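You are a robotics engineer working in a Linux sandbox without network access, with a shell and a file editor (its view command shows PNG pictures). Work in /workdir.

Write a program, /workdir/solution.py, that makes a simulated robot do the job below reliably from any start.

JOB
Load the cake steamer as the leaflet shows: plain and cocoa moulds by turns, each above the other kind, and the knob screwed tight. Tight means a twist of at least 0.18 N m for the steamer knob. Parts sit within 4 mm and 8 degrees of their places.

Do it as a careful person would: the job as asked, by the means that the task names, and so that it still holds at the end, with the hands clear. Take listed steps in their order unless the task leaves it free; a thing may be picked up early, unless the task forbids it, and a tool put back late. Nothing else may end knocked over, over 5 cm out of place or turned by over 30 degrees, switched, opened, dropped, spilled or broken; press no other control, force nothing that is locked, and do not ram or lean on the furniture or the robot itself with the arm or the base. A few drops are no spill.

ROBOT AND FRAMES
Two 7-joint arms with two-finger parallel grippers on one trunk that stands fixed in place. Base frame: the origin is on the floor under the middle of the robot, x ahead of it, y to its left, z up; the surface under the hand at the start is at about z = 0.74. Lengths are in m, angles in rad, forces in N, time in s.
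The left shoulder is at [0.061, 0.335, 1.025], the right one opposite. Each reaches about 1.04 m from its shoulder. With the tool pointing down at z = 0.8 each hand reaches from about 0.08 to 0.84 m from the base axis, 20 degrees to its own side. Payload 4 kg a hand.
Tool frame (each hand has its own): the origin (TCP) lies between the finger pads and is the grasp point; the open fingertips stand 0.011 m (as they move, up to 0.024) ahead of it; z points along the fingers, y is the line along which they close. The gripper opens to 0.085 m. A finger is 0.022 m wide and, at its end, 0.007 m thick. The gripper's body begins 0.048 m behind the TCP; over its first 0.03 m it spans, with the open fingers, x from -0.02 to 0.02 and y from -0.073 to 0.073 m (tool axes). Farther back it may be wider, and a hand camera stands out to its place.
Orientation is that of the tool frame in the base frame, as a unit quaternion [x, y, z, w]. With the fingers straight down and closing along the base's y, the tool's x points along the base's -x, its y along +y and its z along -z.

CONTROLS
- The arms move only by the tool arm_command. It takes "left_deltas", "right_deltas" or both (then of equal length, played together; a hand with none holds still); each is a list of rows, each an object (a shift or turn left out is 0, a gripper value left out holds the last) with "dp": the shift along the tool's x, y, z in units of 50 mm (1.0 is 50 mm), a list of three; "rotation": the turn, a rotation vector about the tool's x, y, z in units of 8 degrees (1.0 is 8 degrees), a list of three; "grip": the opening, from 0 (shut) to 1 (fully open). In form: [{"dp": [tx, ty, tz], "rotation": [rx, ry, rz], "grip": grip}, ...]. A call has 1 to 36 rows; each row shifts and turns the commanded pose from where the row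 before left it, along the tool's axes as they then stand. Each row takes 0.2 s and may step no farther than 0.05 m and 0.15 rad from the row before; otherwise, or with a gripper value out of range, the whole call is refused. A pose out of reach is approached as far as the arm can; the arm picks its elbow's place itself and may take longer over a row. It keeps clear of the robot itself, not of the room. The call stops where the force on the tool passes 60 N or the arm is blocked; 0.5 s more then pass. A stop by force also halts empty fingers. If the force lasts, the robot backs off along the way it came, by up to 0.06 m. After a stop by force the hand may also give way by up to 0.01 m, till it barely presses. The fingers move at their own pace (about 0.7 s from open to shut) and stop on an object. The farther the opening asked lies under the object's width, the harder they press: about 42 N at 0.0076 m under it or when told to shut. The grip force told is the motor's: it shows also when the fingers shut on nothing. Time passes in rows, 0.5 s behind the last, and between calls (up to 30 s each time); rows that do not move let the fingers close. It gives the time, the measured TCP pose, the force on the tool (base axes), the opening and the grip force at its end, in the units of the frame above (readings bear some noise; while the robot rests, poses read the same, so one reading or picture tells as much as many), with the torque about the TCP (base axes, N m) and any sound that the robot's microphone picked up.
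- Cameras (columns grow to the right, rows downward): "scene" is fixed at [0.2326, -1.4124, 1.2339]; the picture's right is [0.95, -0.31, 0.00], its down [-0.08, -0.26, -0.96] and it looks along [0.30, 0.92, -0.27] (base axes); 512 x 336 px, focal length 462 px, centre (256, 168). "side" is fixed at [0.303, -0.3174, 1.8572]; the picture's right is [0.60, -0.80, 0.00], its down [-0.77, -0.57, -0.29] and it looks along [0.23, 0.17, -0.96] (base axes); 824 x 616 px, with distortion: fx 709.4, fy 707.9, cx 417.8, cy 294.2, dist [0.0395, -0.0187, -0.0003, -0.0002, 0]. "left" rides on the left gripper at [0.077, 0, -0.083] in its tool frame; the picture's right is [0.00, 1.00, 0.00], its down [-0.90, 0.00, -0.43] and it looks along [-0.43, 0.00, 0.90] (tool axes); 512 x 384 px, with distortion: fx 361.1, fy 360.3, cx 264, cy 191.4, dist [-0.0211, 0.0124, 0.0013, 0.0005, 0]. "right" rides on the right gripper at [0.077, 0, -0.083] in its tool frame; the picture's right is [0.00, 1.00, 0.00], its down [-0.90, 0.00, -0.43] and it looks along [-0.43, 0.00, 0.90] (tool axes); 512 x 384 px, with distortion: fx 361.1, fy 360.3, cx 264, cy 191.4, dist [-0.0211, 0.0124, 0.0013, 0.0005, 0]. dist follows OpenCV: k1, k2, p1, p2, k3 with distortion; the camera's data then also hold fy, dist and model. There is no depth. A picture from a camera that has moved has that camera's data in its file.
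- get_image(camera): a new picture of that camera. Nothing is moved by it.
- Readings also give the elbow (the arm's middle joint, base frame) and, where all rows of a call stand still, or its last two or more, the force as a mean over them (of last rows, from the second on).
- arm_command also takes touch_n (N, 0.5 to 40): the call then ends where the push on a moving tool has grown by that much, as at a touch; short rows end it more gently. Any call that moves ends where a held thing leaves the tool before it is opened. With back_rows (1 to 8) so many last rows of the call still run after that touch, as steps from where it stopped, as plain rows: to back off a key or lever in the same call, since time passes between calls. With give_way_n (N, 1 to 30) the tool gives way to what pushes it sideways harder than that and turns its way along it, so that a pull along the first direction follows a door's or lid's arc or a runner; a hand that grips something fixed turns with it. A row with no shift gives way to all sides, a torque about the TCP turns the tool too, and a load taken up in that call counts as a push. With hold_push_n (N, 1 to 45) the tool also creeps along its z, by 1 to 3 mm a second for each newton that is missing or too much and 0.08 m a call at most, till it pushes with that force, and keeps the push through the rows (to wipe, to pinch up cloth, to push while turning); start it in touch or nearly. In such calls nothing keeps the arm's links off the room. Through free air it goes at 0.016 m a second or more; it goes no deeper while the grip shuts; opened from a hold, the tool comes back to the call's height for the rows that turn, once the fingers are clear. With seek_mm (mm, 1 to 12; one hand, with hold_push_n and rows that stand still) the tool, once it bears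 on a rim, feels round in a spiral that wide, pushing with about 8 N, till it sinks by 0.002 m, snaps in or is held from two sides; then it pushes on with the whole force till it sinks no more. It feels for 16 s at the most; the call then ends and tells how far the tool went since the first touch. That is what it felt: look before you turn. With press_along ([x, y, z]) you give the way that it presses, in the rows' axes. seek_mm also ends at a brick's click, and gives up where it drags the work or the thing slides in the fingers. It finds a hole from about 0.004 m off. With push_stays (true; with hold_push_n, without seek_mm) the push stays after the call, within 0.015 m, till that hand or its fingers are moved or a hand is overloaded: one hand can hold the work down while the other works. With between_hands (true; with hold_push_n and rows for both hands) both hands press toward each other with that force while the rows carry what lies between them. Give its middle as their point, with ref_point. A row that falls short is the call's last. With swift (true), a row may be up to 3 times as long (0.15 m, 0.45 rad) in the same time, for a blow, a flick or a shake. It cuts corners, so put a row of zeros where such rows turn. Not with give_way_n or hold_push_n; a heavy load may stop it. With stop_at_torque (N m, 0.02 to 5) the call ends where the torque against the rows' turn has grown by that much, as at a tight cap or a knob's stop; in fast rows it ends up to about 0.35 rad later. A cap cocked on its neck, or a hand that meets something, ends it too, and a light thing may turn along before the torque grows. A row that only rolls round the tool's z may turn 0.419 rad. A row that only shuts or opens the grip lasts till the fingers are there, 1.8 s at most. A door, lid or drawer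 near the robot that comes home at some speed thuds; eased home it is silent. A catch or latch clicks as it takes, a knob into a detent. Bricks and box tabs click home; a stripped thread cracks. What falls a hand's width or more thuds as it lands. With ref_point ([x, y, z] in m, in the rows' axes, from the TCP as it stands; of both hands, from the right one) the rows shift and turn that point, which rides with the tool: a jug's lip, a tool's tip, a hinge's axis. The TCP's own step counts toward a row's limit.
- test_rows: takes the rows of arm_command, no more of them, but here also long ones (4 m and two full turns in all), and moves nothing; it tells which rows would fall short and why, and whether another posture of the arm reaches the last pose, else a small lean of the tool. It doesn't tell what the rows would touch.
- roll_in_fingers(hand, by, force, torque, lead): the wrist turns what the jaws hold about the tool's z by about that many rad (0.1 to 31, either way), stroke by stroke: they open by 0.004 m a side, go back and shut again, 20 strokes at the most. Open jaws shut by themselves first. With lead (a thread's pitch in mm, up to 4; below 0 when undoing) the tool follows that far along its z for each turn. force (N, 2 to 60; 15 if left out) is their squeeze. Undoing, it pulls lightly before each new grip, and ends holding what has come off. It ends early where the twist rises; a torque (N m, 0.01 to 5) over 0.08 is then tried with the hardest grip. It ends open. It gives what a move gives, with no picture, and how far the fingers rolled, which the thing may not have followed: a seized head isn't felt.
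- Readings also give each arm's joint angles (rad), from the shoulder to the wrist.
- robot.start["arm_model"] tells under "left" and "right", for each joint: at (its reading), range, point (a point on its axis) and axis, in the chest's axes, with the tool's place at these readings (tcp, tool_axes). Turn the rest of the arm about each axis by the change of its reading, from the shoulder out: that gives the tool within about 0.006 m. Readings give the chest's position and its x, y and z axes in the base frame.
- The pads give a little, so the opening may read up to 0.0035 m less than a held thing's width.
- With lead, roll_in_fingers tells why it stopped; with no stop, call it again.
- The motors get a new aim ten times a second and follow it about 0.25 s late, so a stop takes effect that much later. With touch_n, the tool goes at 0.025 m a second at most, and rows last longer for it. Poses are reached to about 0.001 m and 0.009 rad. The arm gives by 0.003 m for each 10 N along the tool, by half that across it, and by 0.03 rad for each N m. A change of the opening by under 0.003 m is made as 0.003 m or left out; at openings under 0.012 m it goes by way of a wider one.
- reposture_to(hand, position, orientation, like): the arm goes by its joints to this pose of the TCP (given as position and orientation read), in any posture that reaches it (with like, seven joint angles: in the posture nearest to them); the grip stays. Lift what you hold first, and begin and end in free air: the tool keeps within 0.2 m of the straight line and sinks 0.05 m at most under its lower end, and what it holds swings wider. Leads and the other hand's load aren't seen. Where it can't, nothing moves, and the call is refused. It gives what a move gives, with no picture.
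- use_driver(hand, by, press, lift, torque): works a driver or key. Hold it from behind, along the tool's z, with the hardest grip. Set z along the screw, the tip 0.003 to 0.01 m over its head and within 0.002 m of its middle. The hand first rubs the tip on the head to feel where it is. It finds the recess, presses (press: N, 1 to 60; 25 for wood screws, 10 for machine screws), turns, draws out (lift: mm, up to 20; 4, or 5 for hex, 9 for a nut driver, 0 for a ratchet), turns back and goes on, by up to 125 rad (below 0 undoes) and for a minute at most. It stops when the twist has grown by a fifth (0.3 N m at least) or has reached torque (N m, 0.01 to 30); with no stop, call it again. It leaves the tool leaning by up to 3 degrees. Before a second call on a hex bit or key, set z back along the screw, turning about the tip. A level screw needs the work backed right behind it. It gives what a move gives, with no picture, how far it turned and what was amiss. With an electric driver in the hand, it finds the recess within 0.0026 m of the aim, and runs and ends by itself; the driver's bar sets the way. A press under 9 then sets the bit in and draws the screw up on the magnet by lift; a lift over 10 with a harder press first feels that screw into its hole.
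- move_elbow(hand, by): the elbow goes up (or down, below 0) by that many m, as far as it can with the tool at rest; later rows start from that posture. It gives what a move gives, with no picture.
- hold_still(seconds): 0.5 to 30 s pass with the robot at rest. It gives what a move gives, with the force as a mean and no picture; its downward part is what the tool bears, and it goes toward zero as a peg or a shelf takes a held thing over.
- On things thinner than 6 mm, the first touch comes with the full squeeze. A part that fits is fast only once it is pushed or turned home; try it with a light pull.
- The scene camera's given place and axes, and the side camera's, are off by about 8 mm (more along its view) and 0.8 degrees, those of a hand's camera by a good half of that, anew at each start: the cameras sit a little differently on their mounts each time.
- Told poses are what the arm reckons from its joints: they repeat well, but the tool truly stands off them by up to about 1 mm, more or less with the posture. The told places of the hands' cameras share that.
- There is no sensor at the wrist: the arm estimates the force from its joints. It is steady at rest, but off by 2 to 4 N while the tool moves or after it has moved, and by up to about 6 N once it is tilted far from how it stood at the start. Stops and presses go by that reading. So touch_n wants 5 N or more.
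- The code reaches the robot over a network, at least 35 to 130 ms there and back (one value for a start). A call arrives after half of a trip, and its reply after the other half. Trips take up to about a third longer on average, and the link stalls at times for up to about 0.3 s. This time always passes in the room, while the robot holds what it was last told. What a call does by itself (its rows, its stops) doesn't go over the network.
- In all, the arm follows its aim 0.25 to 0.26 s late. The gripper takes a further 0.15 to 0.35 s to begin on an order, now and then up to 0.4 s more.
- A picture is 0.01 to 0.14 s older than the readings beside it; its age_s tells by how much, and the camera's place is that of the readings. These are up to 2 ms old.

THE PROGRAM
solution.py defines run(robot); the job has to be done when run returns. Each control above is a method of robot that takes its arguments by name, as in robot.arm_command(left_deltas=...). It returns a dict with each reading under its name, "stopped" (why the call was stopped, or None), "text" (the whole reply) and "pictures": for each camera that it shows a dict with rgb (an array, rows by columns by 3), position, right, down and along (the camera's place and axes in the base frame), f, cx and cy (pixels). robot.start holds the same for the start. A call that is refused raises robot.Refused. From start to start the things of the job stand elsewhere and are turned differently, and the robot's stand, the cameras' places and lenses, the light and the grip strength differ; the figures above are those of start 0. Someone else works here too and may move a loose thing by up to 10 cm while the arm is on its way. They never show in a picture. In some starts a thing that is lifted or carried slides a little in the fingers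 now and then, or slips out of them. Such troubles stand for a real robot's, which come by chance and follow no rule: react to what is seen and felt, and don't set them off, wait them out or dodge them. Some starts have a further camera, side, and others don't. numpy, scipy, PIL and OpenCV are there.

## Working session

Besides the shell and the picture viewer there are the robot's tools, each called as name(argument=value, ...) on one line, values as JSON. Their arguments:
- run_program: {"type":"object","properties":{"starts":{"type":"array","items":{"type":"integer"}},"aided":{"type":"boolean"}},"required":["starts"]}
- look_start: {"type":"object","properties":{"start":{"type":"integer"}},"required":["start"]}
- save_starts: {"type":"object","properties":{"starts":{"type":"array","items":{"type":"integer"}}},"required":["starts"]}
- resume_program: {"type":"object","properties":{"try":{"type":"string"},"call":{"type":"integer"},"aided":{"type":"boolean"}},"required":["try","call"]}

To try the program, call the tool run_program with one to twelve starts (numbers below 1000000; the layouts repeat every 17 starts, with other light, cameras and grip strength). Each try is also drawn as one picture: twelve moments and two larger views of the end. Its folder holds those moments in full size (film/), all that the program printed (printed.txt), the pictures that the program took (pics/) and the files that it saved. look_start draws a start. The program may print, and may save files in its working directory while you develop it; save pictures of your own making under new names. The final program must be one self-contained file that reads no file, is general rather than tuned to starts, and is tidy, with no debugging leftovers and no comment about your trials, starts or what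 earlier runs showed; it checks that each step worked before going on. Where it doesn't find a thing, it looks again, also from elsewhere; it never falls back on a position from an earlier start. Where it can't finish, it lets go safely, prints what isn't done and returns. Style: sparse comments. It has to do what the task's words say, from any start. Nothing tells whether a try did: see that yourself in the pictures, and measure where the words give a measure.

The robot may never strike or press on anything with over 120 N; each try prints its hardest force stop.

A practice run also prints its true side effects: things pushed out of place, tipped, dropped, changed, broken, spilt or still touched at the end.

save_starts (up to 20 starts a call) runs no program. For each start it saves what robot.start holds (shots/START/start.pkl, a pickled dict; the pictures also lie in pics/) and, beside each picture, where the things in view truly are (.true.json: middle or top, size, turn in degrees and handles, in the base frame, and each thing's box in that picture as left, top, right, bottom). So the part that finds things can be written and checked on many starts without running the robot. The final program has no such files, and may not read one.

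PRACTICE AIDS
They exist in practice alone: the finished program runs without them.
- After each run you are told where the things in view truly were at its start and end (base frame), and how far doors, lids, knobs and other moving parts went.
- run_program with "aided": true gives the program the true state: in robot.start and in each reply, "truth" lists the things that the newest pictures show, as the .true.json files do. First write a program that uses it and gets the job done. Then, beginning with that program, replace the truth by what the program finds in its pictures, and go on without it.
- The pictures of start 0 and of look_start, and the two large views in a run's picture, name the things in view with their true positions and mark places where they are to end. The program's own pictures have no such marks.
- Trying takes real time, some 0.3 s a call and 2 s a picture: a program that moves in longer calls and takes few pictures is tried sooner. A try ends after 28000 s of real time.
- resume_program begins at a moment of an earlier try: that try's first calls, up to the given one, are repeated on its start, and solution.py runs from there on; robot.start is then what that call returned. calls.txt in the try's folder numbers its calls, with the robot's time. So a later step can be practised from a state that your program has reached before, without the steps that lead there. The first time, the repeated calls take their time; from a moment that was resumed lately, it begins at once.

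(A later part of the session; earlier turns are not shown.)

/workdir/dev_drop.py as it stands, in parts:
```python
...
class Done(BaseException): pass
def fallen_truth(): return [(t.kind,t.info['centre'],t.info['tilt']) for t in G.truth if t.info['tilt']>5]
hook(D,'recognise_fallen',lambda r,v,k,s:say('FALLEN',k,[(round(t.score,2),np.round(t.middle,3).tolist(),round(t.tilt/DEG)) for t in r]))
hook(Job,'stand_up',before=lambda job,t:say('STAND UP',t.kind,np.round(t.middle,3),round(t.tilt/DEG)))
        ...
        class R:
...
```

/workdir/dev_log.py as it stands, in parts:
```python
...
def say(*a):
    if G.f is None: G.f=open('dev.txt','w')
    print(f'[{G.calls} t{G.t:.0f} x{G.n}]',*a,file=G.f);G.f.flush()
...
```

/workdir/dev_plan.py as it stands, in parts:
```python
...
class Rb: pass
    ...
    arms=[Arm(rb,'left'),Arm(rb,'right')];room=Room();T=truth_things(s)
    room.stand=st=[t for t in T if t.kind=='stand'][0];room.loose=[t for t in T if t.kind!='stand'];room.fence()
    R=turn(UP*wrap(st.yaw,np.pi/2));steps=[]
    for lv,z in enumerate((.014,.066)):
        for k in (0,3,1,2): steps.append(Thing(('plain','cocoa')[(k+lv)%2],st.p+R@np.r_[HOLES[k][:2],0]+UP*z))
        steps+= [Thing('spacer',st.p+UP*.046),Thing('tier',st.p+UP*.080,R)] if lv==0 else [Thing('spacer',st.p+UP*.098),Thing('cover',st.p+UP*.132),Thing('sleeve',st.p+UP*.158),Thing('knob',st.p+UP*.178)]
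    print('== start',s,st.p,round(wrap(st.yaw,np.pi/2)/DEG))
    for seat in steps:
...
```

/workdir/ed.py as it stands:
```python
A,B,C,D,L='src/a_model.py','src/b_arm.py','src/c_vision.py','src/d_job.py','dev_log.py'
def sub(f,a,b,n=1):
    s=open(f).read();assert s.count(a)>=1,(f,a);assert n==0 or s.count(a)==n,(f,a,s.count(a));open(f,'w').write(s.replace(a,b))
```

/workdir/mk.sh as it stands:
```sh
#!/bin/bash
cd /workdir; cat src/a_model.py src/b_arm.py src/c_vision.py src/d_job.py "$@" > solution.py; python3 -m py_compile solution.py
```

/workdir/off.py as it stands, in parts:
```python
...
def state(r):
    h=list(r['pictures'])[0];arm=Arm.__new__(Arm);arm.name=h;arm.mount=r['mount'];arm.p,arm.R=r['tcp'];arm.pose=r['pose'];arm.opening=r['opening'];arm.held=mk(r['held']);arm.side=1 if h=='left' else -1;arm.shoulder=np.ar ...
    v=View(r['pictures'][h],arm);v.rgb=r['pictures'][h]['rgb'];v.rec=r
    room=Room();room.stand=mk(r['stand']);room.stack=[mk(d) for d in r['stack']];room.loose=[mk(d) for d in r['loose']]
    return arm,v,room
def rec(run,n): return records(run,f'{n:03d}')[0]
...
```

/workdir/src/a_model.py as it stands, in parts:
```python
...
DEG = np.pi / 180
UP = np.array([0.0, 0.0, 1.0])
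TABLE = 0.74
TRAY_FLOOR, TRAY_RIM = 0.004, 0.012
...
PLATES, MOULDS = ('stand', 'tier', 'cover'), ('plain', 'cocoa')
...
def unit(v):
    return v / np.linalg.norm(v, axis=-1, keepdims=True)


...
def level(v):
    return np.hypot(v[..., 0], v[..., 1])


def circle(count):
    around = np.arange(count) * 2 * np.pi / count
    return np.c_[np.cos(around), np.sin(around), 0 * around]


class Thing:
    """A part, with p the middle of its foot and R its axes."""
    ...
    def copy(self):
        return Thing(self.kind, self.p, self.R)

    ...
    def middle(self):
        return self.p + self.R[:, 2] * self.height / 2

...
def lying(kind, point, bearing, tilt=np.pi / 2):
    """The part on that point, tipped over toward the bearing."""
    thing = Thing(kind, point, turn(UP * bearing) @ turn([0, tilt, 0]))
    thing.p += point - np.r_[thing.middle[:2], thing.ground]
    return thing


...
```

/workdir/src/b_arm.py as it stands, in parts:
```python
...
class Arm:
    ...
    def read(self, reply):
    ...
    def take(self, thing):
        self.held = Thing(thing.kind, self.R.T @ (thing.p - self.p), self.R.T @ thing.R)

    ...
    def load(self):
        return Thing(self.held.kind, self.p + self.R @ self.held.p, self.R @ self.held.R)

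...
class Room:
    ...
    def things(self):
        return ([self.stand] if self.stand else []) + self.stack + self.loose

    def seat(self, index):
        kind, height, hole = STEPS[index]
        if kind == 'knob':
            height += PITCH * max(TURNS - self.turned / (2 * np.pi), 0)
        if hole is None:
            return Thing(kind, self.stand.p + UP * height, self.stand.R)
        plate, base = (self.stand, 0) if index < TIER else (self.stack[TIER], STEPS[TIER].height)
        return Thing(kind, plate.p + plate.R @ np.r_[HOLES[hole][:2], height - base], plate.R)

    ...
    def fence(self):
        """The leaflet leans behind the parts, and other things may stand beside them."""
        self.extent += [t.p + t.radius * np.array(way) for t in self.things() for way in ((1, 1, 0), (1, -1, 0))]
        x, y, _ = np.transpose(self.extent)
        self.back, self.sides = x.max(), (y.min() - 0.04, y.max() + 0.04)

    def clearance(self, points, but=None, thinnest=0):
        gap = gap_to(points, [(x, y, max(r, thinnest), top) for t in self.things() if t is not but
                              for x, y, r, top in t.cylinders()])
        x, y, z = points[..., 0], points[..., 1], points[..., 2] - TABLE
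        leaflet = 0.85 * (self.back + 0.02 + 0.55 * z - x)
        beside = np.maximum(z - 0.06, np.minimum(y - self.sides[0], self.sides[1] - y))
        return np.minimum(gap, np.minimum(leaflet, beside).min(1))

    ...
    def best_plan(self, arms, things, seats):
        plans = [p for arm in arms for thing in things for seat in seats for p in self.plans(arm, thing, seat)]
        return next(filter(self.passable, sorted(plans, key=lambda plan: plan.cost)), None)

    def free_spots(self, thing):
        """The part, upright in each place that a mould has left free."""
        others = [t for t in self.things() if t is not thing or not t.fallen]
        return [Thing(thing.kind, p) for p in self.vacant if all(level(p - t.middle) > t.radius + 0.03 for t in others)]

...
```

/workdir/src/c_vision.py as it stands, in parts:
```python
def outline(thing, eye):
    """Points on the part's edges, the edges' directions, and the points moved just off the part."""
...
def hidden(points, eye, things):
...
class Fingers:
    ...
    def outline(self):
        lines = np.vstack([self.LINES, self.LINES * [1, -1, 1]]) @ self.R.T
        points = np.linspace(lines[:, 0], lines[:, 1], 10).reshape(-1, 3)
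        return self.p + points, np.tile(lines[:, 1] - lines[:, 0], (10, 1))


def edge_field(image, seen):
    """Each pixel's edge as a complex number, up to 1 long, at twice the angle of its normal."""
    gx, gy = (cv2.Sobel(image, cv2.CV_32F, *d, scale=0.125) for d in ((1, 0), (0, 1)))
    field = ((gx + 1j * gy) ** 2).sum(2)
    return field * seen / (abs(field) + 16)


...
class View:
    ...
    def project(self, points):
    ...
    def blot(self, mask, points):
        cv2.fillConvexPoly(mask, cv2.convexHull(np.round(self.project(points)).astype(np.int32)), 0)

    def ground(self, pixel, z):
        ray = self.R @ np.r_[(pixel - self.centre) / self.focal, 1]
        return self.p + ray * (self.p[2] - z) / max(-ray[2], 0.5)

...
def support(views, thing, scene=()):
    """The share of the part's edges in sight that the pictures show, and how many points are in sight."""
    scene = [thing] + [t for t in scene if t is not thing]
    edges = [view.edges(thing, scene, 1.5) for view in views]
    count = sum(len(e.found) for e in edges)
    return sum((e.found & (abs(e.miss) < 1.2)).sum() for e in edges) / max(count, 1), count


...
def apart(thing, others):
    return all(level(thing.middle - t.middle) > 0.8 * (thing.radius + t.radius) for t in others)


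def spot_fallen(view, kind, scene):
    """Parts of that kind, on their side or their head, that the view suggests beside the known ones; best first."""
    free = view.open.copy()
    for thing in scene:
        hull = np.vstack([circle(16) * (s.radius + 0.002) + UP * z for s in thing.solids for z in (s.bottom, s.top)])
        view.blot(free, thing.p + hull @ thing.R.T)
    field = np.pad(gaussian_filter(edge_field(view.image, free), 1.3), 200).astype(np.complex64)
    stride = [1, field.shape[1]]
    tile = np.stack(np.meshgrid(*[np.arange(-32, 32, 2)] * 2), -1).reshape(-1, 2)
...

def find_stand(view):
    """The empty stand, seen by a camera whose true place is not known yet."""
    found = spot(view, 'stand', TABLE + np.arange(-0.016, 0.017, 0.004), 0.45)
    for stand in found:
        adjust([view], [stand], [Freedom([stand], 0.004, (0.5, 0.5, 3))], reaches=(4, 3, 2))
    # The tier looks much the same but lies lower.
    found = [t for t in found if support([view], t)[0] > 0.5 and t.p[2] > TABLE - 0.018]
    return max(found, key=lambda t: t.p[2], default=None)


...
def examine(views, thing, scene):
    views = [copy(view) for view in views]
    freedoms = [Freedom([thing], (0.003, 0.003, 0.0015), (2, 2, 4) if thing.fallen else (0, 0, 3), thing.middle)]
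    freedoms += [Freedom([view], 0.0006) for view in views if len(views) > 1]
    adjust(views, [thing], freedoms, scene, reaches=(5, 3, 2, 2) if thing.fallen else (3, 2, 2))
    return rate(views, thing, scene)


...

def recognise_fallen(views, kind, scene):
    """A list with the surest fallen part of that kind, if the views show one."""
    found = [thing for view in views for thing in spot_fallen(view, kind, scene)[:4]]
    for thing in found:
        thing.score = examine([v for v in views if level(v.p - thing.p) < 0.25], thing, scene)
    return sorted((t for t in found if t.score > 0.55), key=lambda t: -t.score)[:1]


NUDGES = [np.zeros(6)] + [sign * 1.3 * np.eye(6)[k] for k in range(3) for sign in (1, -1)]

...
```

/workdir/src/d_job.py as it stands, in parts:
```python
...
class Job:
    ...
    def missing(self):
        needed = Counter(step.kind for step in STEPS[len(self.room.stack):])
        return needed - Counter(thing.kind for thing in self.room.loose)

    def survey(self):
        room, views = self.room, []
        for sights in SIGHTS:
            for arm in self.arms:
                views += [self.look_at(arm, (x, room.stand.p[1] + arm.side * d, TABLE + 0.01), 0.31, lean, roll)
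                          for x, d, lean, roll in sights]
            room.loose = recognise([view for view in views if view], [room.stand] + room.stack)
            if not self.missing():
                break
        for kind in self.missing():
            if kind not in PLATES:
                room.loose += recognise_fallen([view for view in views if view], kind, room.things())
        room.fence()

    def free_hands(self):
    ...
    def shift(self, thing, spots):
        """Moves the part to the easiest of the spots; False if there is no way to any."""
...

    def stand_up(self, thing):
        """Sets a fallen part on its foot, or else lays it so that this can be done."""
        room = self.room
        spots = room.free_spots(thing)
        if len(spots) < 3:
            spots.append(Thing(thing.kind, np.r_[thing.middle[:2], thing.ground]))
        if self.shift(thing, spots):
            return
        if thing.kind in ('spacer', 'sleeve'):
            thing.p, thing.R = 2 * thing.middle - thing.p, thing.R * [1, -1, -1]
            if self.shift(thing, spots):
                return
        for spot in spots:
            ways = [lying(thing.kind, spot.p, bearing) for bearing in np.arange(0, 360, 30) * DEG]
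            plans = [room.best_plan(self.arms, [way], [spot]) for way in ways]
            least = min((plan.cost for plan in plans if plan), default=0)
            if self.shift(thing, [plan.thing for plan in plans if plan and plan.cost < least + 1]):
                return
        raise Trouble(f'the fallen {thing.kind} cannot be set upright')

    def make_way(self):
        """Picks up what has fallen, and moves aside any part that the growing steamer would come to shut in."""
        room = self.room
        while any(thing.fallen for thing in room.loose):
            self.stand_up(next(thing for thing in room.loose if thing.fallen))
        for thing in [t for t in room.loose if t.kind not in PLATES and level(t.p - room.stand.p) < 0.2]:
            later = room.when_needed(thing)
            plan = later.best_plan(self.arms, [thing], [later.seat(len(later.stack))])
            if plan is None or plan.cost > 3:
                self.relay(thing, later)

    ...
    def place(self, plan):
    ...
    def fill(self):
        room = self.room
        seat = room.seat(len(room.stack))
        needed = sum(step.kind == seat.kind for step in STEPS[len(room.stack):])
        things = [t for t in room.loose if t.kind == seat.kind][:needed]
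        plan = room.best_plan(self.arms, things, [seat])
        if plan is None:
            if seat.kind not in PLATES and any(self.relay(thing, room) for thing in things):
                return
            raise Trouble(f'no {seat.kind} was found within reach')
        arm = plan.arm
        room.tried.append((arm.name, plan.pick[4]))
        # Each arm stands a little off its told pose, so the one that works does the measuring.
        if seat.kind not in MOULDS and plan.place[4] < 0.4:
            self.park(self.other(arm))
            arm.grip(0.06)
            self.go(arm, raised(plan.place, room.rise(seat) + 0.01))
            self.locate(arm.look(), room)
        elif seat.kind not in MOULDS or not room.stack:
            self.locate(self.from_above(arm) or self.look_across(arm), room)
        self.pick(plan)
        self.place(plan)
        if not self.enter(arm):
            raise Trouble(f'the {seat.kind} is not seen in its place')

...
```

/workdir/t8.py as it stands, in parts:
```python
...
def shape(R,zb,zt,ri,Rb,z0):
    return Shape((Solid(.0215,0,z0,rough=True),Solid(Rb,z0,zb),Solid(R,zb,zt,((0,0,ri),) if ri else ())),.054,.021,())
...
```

```bash
cd /workdir && tail -4 /tmp/t47.out; python3 - <<'E'
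from ed import *
s=open(C).read()
a=s.index('def spot_fallen');b=s.index('def find_stand(view)')
s=s[:a]+'''def spot_fallen(view, kind, room):
    """Toppled parts of that kind that the view suggests beside the known ones; best first."""
    free = view.open.copy()
    for thing in room.things():
        hull = np.vstack([circle(16) * (s.radius + 0.002) + UP * z for s in thing.solids for z in (s.bottom, s.top)])
        view.blot(free, thing.p + hull @ thing.R.T)
    field = np.pad(gaussian_filter(edge_field(view.image, free), 1.3), 200).astype(np.complex64)
    stride = [1, field.shape[1]]
    tile = np.array(list(product(range(-32, 32, 2), repeat=2)))
    tips = list(product(np.arange(0, 360, 10) * DEG, np.array([65, 90] if kind in MOULDS else [90]) * DEG))
    tips += [(0, np.pi)] * (kind in MOULDS)
    found = []
    for centre in np.array(list(product(*(range(64, size - 32, 64) for size in free.shape[::-1])))):
        point, fits = view.ground(centre, TABLE + TRAY_FLOOR / 2), []
        if not room.contains(point) or level(point - view.p) > 0.2:
            continue
        for tip in tips:
            thing = lying(kind, point, *tip)
            points, directions, loosened = outline(thing, view.p)
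            keep = ~hidden(loosened, view.p, [thing])
            pixels = view.project(points[keep])
            along = unit(view.project(points[keep] + 1e-5 * directions[keep]) - pixels)
            probes = np.round(pixels + np.multiply.outer([0, -50, 50], along) + 200).astype(int) @ stride
            on, before, after = (field.take(probes[:, None] + (tile @ stride)[:, None]) * -(along @ [1, -1j]) ** 2).real
            # An edge that runs on straight belongs to something else.
            scores = (on - np.maximum(np.maximum(before, after), 0)).mean(1)
            fits.append((scores.max(), centre + tile[np.argmax(scores)], tip))
        found += [(score, lying(kind, view.ground(pixel, point[2]), *tip))
                  for score, pixel, tip in sorted(fits, key=lambda fit: -fit[0])[:2] if score > 0.12]
    return [thing for _, thing in sorted(found, key=lambda fit: -fit[0]) if apart(thing, room.things())]


'''+s[b:]
a=s.index('def recognise_fallen');b=s.index('NUDGES = [')
s=s[:a]+'''def recognise_fallen(views, kind, room):
    """A list with the surest toppled part of that kind, if several views show one."""
    found = [thing for view in views for thing in spot_fallen(view, kind, room)[:8]]
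    for thing in found:
        near = [view for view in views if level(view.p - thing.p) < 0.25]
        thing.score = examine(near, thing, room.things()) * (support(near, thing, room.things())[1] > 200)
    return sorted((t for t in found if t.score > 0.55 and room.contains(t.p)), key=lambda t: -t.score)[:1]


'''+s[b:]
open(C,'w').write(s)
sub(B,'''    def clearance(self''','''    def contains(self, point):
        return 0.28 < point[0] < self.back + 0.005 and self.sides[0] - 0.05 < point[1] < self.sides[1] + 0.05

    def clearance(self''')
sub(D,'''        for kind in self.missing():
            if kind not in PLATES:
                room.loose += recognise_fallen([view for view in views if view], kind, room.things())
        room.fence()
''','''        room.fence()
        for kind in self.missing():
            if kind not in PLATES:
                room.loose += recognise_fallen([view for view in views if view], kind, room)
                room.fence()
''')
s=open(D).read()
a=s.index('    def stand_up');b=s.index('            later = room.when_needed')
s=s[:a]+'''    def stand_up(self, thing):
        """Sets a fallen part on its foot if there is room for it, if need be after laying it down another way."""
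        room = self.room
        spots = room.free_spots(thing) + [Thing(thing.kind, np.r_[thing.middle[:2], thing.ground])]
        if self.shift(thing, spots):
            return
        if thing.kind in ('spacer', 'sleeve'):
            thing.p, thing.R = 2 * thing.middle - thing.p, thing.R * [1, -1, -1]
            if self.shift(thing, spots):
                return
        for spot in spots[:-1]:
            ways = [lying(thing.kind, spot.p, bearing) for bearing in np.arange(0, 360, 30) * DEG]
            plans = [room.best_plan(self.arms, [way], [spot]) for way in ways]
            if self.shift(thing, [plan.thing for plan in plans if plan and plan.cost < 2]):
                self.shift(room.loose[-1], [spot])
                return

    def make_way(self):
        """Picks up what has fallen, and moves aside any part that the growing steamer would come to shut in."""
        room = self.room
        for thing in [t for t in room.loose if t.fallen]:
            self.stand_up(thing)
        for thing in [t for t in room.standing() if t.kind not in PLATES and level(t.p - room.stand.p) < 0.2]:
'''+s[b:]
open(D,'w').write(s)
sub(D,"things = [t for t in room.loose if t.kind == seat.kind][:needed]","things = [t for t in room.standing() if t.kind == seat.kind][:needed]")
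sub(B,'''    def seat(self, index):''','''    def standing(self):
        return [thing for thing in self.loose if not thing.fallen]

    def seat(self, index):''')
sub('dev_drop.py',"lambda r,v,k,s:say('FALLEN'","lambda r,v,k,s:say('FALLEN'")
E
./mk.sh; cat > t48.py <<'E'
from dev_plan import *
from off import rec,state,all_truth,records
from multiprocessing import Pool
def sim(a):
    run,n=a
    rb=Rb();rb.start=pickle.load(open(f'shots/0/start.pkl','rb'));job=Job(rb);room=job.room
    r=rec(run,n);_,_,rm=state(r);room.stand,room.stack,room.loose=rm.stand,rm.stack,[t for t in rm.loose if not t.fallen];room.vacant=r['vacant']
    for f in glob.glob(f'/tmp/f_{run}_*.pkl'):
        res=[q for q in pickle.load(open(f,'rb')) if q[4]<.006]
        if res: room.loose.append(Thing(*res[0][5]))
    room.fence()
    for a in job.arms: a.pose=a.home;a.opening=.085
    out=[]
    def pick(p):
        room.loose.remove(p.thing);job.plan=p;room.tried=[];out.append(f'{len(room.stack)}:{p.thing.kind} {p.arm.name[0]} c{p.cost:.1f} l{p.pick[4]/DEG:.0f}>{p.place[4]/DEG:.0f} t{p.seat.tilt/DEG:.0f}')
    def set_down(arm,spot,h): room.loose.append(spot)
    job.pick,job.set_down=pick,set_down;t0=time.time()
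    while any(t.fallen for t in room.loose):
        job.make_way();seat=room.seat(len(room.stack))
        p=room.best_plan(job.arms,[t for t in room.standing() if t.kind==seat.kind],[seat])
        if p is None: out.append(f'{len(room.stack)}{seat.kind}:NONE');break
        room.loose.remove(p.thing);room.stack.append(seat)
        if seat.kind in MOULDS: room.vacant.append(p.thing.p)
    return run,out,round(time.time()-t0)
import glob
if __name__=='__main__':
    A=[(f'029_start{s}',n+1) for s,n in ((123,75),(124,78),(125,76),(126,79),(127,77),(128,75),(130,76),(131,78))]
    for r in Pool(2).imap(sim,A): print(*r,flush=True)
E
timeout 560 python3 t48.py
```

```text
start129 spacer t90 98s TRUE x0 
      FALSE 0.51/523@0.78,-0.26 | 0.57/51@0.19,-0.49 | 0.45/444@0.78,-0.33 | 0.43/283@0.79,-0.11 | 0.43/522@0.74,-0.27 | 0.40/256@0.55,-0.10 | 0.45/110@0.55,-0.75
start130 spacer t90 101s TRUE x1 #2 0.60/604 d1 t91 b-100
      FALSE 0.79/53@1.00,0.06 | 0.48/304@0.73,-0.24 | 0.58/55@0.80,-0.79 | 0.52/254@0.52,-0.45 | 0.39/399@0.43,-0.44 | 0.50/215@0.66,-0.72 | 0.45/380@0.74,-0.24
029_start123 ['1:plain r c0.7 l-18>45 t0'] 8
029_start124 ['1:cocoa r c1.0 l21>-45 t0', '1:spacer r c2.0 l35>-55 t0'] 14
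029_start125 ['1:spacer r c2.4 l-45>45 t0'] 7
029_start126 ['1:plain l c3.0 l-43>45 t0'] 10
029_start127 ['1:plain l c0.2 l-40>25 t0'] 7
029_start128 ['1:plain l c1.1 l-54>35 t0'] 8
029_start130 ['0:spacer l c1.5 l36>-55 t0'] 4
029_start131 [] 0
```

```bash
cd /workdir && ls && wc -l src/* && cat mk.sh
```

```text
028: 11/12 (117: cocoa ended at z .767 near stand; 'no cocoa within reach')
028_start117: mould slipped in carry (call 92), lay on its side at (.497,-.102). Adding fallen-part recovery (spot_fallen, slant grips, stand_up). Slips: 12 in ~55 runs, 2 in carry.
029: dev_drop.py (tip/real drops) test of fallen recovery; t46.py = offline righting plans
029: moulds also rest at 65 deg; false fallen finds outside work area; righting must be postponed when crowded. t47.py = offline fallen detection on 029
__pycache__
ba0.pkl
ba0.py
best_mounts.pkl
dev.txt
dev_aided.py
dev_collect.py
dev_drop.py
dev_lib.py
dev_log.py
dev_plan.py
dev_t.py
e1.py
e2.py
e3.py
e4.py
ed.py
explore_lib.py
kin.py
meas.py
mk.sh
mont.py
mounts.pkl
moves.py
o.png
off.py
pics
plan
resume.py
rows.pkl
runs
shots
solution.py
src
src_v0
src_v1
src_v2
src_v3
src_v4
start0
summ.py
t1.py
t10.py
t11.py
t12.py
t13.py
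t14.py
t15.py
t16.py
t17.py
t18.py
t19.py
t2.py
t20.py
t21.py
t22.py
t23.py
t24.py
t25.py
t26.py
t27.py
t28.py
t29.py
t3.py
t30.py
t31.py
t32.py
t33.py
t34.py
t35.py
t36.py
t37.py
t38.py
t39.out
t39.py
t3b.py
t4.py
t40.py
t41.py
t42.py
t43.py
t44.py
t45.py
t46.py
t47.py
t48.py
t5.py
t6.py
t7.py
t8.py
t9.py
truth_all.txt
v
v.png
vis0.py
  239 src/a_model.py
  360 src/b_arm.py
  437 src/c_vision.py
  437 src/d_job.py
 1473 total
#!/bin/bash
cd /workdir; cat src/a_model.py src/b_arm.py src/c_vision.py src/d_job.py "$@" > solution.py; python3 -m py_compile solution.py
```

```bash
cd /workdir && cat src/a_model.py
```

```text
"""Loads the cake steamer: moulds, spacer, tier, moulds, spacer, cover, sleeve, knob."""
from collections import Counter, namedtuple
from copy import copy, deepcopy
from functools import lru_cache
from itertools import product

import cv2
import numpy as np
from scipy.ndimage import gaussian_filter
from scipy.signal import fftconvolve
from scipy.spatial.transform import Rotation

DEG = np.pi / 180
UP = np.array([0.0, 0.0, 1.0])
TABLE = 0.74
TRAY_FLOOR, TRAY_RIM = 0.004, 0.012
CLUTTER = 0.04

# Sizes in m. A solid is a cylinder with round holes (x, y, radius); a rough one shows no true edge.
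Solid = namedtuple('Solid', 'radius bottom top holes rough', defaults=((), False))
# hold: the height of the fingertips over the part's foot; leans: of the hand, in degrees.
Shape = namedtuple('Shape', 'solids width hold leans')
PLATE = 0.0844
HOLES = tuple((0.0371 * x, 0.0371 * y, 0.0236) for x, y in ((1, 1), (-1, 1), (-1, -1), (1, -1)))
BORE = ((0, 0, 0.0062),)
ROD_TOP = 0.189
PLATES, MOULDS = ('stand', 'tier', 'cover'), ('plain', 'cocoa')
MOULD = Shape((Solid(0.0215, 0, 0.018, rough=True), Solid(0.027, 0.018, 0.032), Solid(0.0276, 0.032, 0.0323)),
              0.054, 0.021, (-32, -24, -16, 0, 8, 16, 24, 32))
# A fallen mould also shows the edge of its foot.
FALLEN_MOULD = (Solid(0.0185, -0.0001, 0), Solid(0.018, 0.001, 0.018, rough=True)) + MOULD.solids[1:]
SHAPES = {
    'plain': MOULD,
    'cocoa': MOULD,
    'spacer': Shape((Solid(0.0089, 0, 0.034, BORE),), 0.0176, 0.016, (-34, -28, -20, 0, 20, 30, 38)),
    'tier': Shape((Solid(PLATE, 0, 0.004, HOLES), Solid(0.0104, 0.004, 0.018)), 0.0208, 0.0058, (-32, 35)),
    'cover': Shape((Solid(0.0847, 0, 0.003), Solid(0.0104, 0.010, 0.026, BORE)), 0.0208, 0.012, (-30, -20, 20, 30)),
    'sleeve': Shape((Solid(0.0122, 0, 0.020, BORE),), 0.0244, 0.009, (-30, -20, 0, 10, 20, 30, 38)),
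    'knob': Shape((Solid(0.0151, 0.001, 0.018),), 0.032, 0.009, (-30, -20, -10, 0, 10, 20, 30)),
    'stand': Shape((Solid(PLATE, 0.028, 0.032, HOLES), Solid(0.0104, 0.032, 0.046),
                    Solid(0.0057, 0.046, 0.173, rough=True), Solid(0.0025, 0.173, ROD_TOP)), 0.008, 0.15, ()),
}
# The leaflet's steps: what goes in, the height of its foot over the stand's, and into which hole.
Step = namedtuple('Step', 'kind height hole', defaults=(None,))
STEPS = ([Step(MOULDS[k % 2], 0.014, k) for k in range(4)] + [Step('spacer', 0.046), Step('tier', 0.080)]
         + [Step(MOULDS[k % 2], 0.066, (k + 1) % 4) for k in range(4)]
         + [Step('spacer', 0.098), Step('cover', 0.132), Step('sleeve', 0.158), Step('knob', 0.178)])
TIER = 5
SQUEEZE = {'plain': 0.005, 'cocoa': 0.005, 'sleeve': 0.008}
PITCH, TURNS = 0.0008, 6
NOTCH = 8 * DEG


class Trouble(Exception):
    pass


def unit(v):
    return v / np.linalg.norm(v, axis=-1, keepdims=True)


def turn(v):
    return Rotation.from_rotvec(v).as_matrix()


def wrap(angle, period=2 * np.pi):
    return (angle + period / 2) % period - period / 2


def level(v):
    return np.hypot(v[..., 0], v[..., 1])


def circle(count):
    around = np.arange(count) * 2 * np.pi / count
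    return np.c_[np.cos(around), np.sin(around), 0 * around]


class Thing:
    """A part, with p the middle of its foot and R its axes."""

    def __init__(self, kind, p, R=np.eye(3)):
        self.kind, self.shape = kind, SHAPES[kind]
        self.p, self.R = np.array(p, float), np.array(R, float)
        self.height = self.shape.solids[-1].top
        self.radius = max(s.radius for s in self.shape.solids)

    def copy(self):
        return Thing(self.kind, self.p, self.R)

    @property
    def yaw(self):
        return np.arctan2(self.R[1, 0], self.R[0, 0])

    @property
    def tilt(self):
        return np.arccos(np.clip(self.R[2, 2], -1, 1))

    @property
    def fallen(self):
        return self.tilt > 10 * DEG

    @property
    def solids(self):
        return FALLEN_MOULD if self.shape is MOULD and self.fallen else self.shape.solids

    @property
    def middle(self):
        return self.p + self.R[:, 2] * self.height / 2

    @property
    def ground(self):
        axis = self.R[:, 2]
        return self.p[2] + min(z * axis[2] - s.radius * level(axis) for s in self.solids for z in (s.bottom, s.top))

    def slant(self, heading):
        """How far the part leans toward the heading."""
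        x, y, z = self.R[:, 2]
        return np.arctan2(x * np.cos(heading) + y * np.sin(heading), z)

    def cylinders(self):
        if self.fallen:
            x, y, z = self.middle
            return [(x, y, np.hypot(self.radius, self.height / 2), 2 * z - self.ground)]
        x, y, z = self.p
        return [(x, y, s.radius, z + s.top) for s in self.shape.solids]


def lying(kind, point, bearing, tilt=np.pi / 2):
    """The part on that point, tipped over toward the bearing."""
    thing = Thing(kind, point, turn(UP * bearing) @ turn([0, tilt, 0]))
    thing.p += point - np.r_[thing.middle[:2], thing.ground]
    return thing


# A tool pose is [x, y, z, heading, lean]. The fingers close level; they lean from straight
# down toward the heading, which counts whole turns.
def attitude(heading, lean):
    heading, lean = np.broadcast_arrays(heading, lean)
    ch, sh, cl, sl = np.cos(heading), np.sin(heading), np.cos(lean), np.sin(lean)
    rows = [-cl * ch, -sh, sl * ch, -cl * sh, ch, sl * sh, -sl, 0 * cl, -cl]
    return np.stack(rows, -1).reshape(heading.shape + (3, 3))


def axes_of(pose):
    return attitude(pose[..., 3], pose[..., 4])


def shifted(pose, by):
    return pose + np.r_[by, 0, 0]


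def raised(pose, by):
    return shifted(pose, by * UP)


def fingertip(opening):
    return np.sqrt(0.05715 ** 2 - (opening / 2 - 0.005) ** 2) - 0.0325


def grip_pose(shape, foot, heading, lean):
    """The pose in which the lowest corners of the pads lie on the part's sides."""
    across = 0.0085 * np.clip(lean / (30 * DEG), -1, 1)
    point = foot + UP * (shape.hold + (0.011 - abs(across)) * abs(np.sin(lean)))
    tcp = point - attitude(heading, lean) @ [across, 0, fingertip(shape.width)]
    return np.concatenate([tcp, np.stack(np.broadcast_arrays(heading, lean), -1)], -1)


def slant_pose(thing, heading, angle):
    """The pose near that heading that grips a part however it lies, at that angle to its axis."""
    axis = thing.R[:, 2]
    if level(axis) > 0.17:
        heading = heading + wrap(np.arctan2(axis[1], axis[0]) - heading, np.pi)
    lean = wrap(angle - thing.slant(heading))
    tool = attitude(heading, lean)[..., 2]
    tip = thing.p + (thing.shape.hold + 0.007) * axis + 0.007 * tool
    tip[..., 2] = np.maximum(tip[..., 2], thing.ground + 0.003 + 0.011 * abs(np.sin(lean)))
    return np.concatenate([tip - fingertip(thing.shape.width) * tool, np.stack([heading, lean], -1)], -1)


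def grips(thing, seat, side):
    """For each way to hold the part, the poses to take it in and the poses to leave it in."""
    shape, headings = thing.shape, side * np.arange(-70, 380, 10) * DEG
    if thing.fallen:
        return [[slant_pose(t, headings, angle) for t in (thing, seat)] for angle in np.arange(-175, 180, 10) * DEG]
    ends = headings + (wrap(seat.yaw - thing.yaw, np.pi / 2) if thing.kind == 'tier' else 0)
    return [(grip_pose(shape, thing.p, headings, lean), grip_pose(shape, seat.p, ends, lean))
            for lean in np.array(shape.leans) * DEG]


def finger_boxes(opening):
    y, tip = opening / 2, fingertip(opening)
    boxes = [(-0.011, 0.011, y, y + 0.007, tip - 0.006, tip),
             (-0.011, 0.011, y, y + 0.014, tip - 0.040, tip - 0.006),
             (-0.0195, 0.0195, y, y + 0.033, tip - 0.056, tip - 0.040),
             (-0.0195, 0.0195, y, y / 2 + 0.053, -0.05, tip - 0.056)]
    return boxes + [(a, b, -d, -c, e, f) for a, b, c, d, e, f in boxes]


EYE, GAZE = np.array([0.077, 0, -0.083]), np.array([-0.43, 0, 0.903])
BODY_BOXES = [(-0.0195, 0.0195, -0.073, 0.073, -0.095, -0.048),
              (-0.055, -0.031, -0.018, 0.018, -0.120, -0.083),
              (0.035, 0.065, -0.006, 0.006, -0.125, -0.103),
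              (0.062, 0.099, -0.015, 0.015, -0.116, -0.083),
              (0.035, 0.077, -0.047, 0.047, -0.170, -0.133)]


@lru_cache(maxsize=None)
def hand_points(opening):
    """Points on the skin of the fingers and of the body, in tool axes."""
    def skin(box):
        spans = np.reshape(box, (3, 2))
        ticks = [np.linspace(a, b, int((b - a) / 0.011) + 2) for a, b in spans]
        grid = np.stack(np.meshgrid(*ticks), -1).reshape(-1, 3)
        return grid[np.isin(grid[:, 0], spans[0]) | (grid[:, 2] == spans[2, 1])]
    barrel = [0.038 * circle(24) + UP * z for z in (-0.10, -0.12, -0.14, -0.16, -0.19, -0.22)]
    return (np.vstack([skin(box) for box in finger_boxes(opening)]),
            np.vstack([skin(box) for box in BODY_BOXES] + barrel))


def gap_to(points, cylinders):
    """For each set of points, its least distance to posts that rise from the table."""
    gap = np.full(len(points), 0.1)
    low, high = points.min(1) - 0.05, points.max(1) + 0.05
    for x, y, r, top in cylinders:
        near = ((low[:, 0] < x + r) & (high[:, 0] > x - r) & (low[:, 1] < y + r)
                & (high[:, 1] > y - r) & (low[:, 2] < top))
        if near.any():
            q = points[near]
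            out, over = np.hypot(q[..., 0] - x, q[..., 1] - y) - r, q[..., 2] - top
            if r > 0.05:
                over = 7 * over  # the height of a plate is known well
            d = np.where((out > 0) & (over > 0), np.hypot(out, over), np.maximum(out, over))
            gap[near] = np.minimum(gap[near], d.min(1))
    return gap


def placed_at(points, poses):
    return poses[:, None, :3] + points @ np.swapaxes(axes_of(poses), 1, 2)
```

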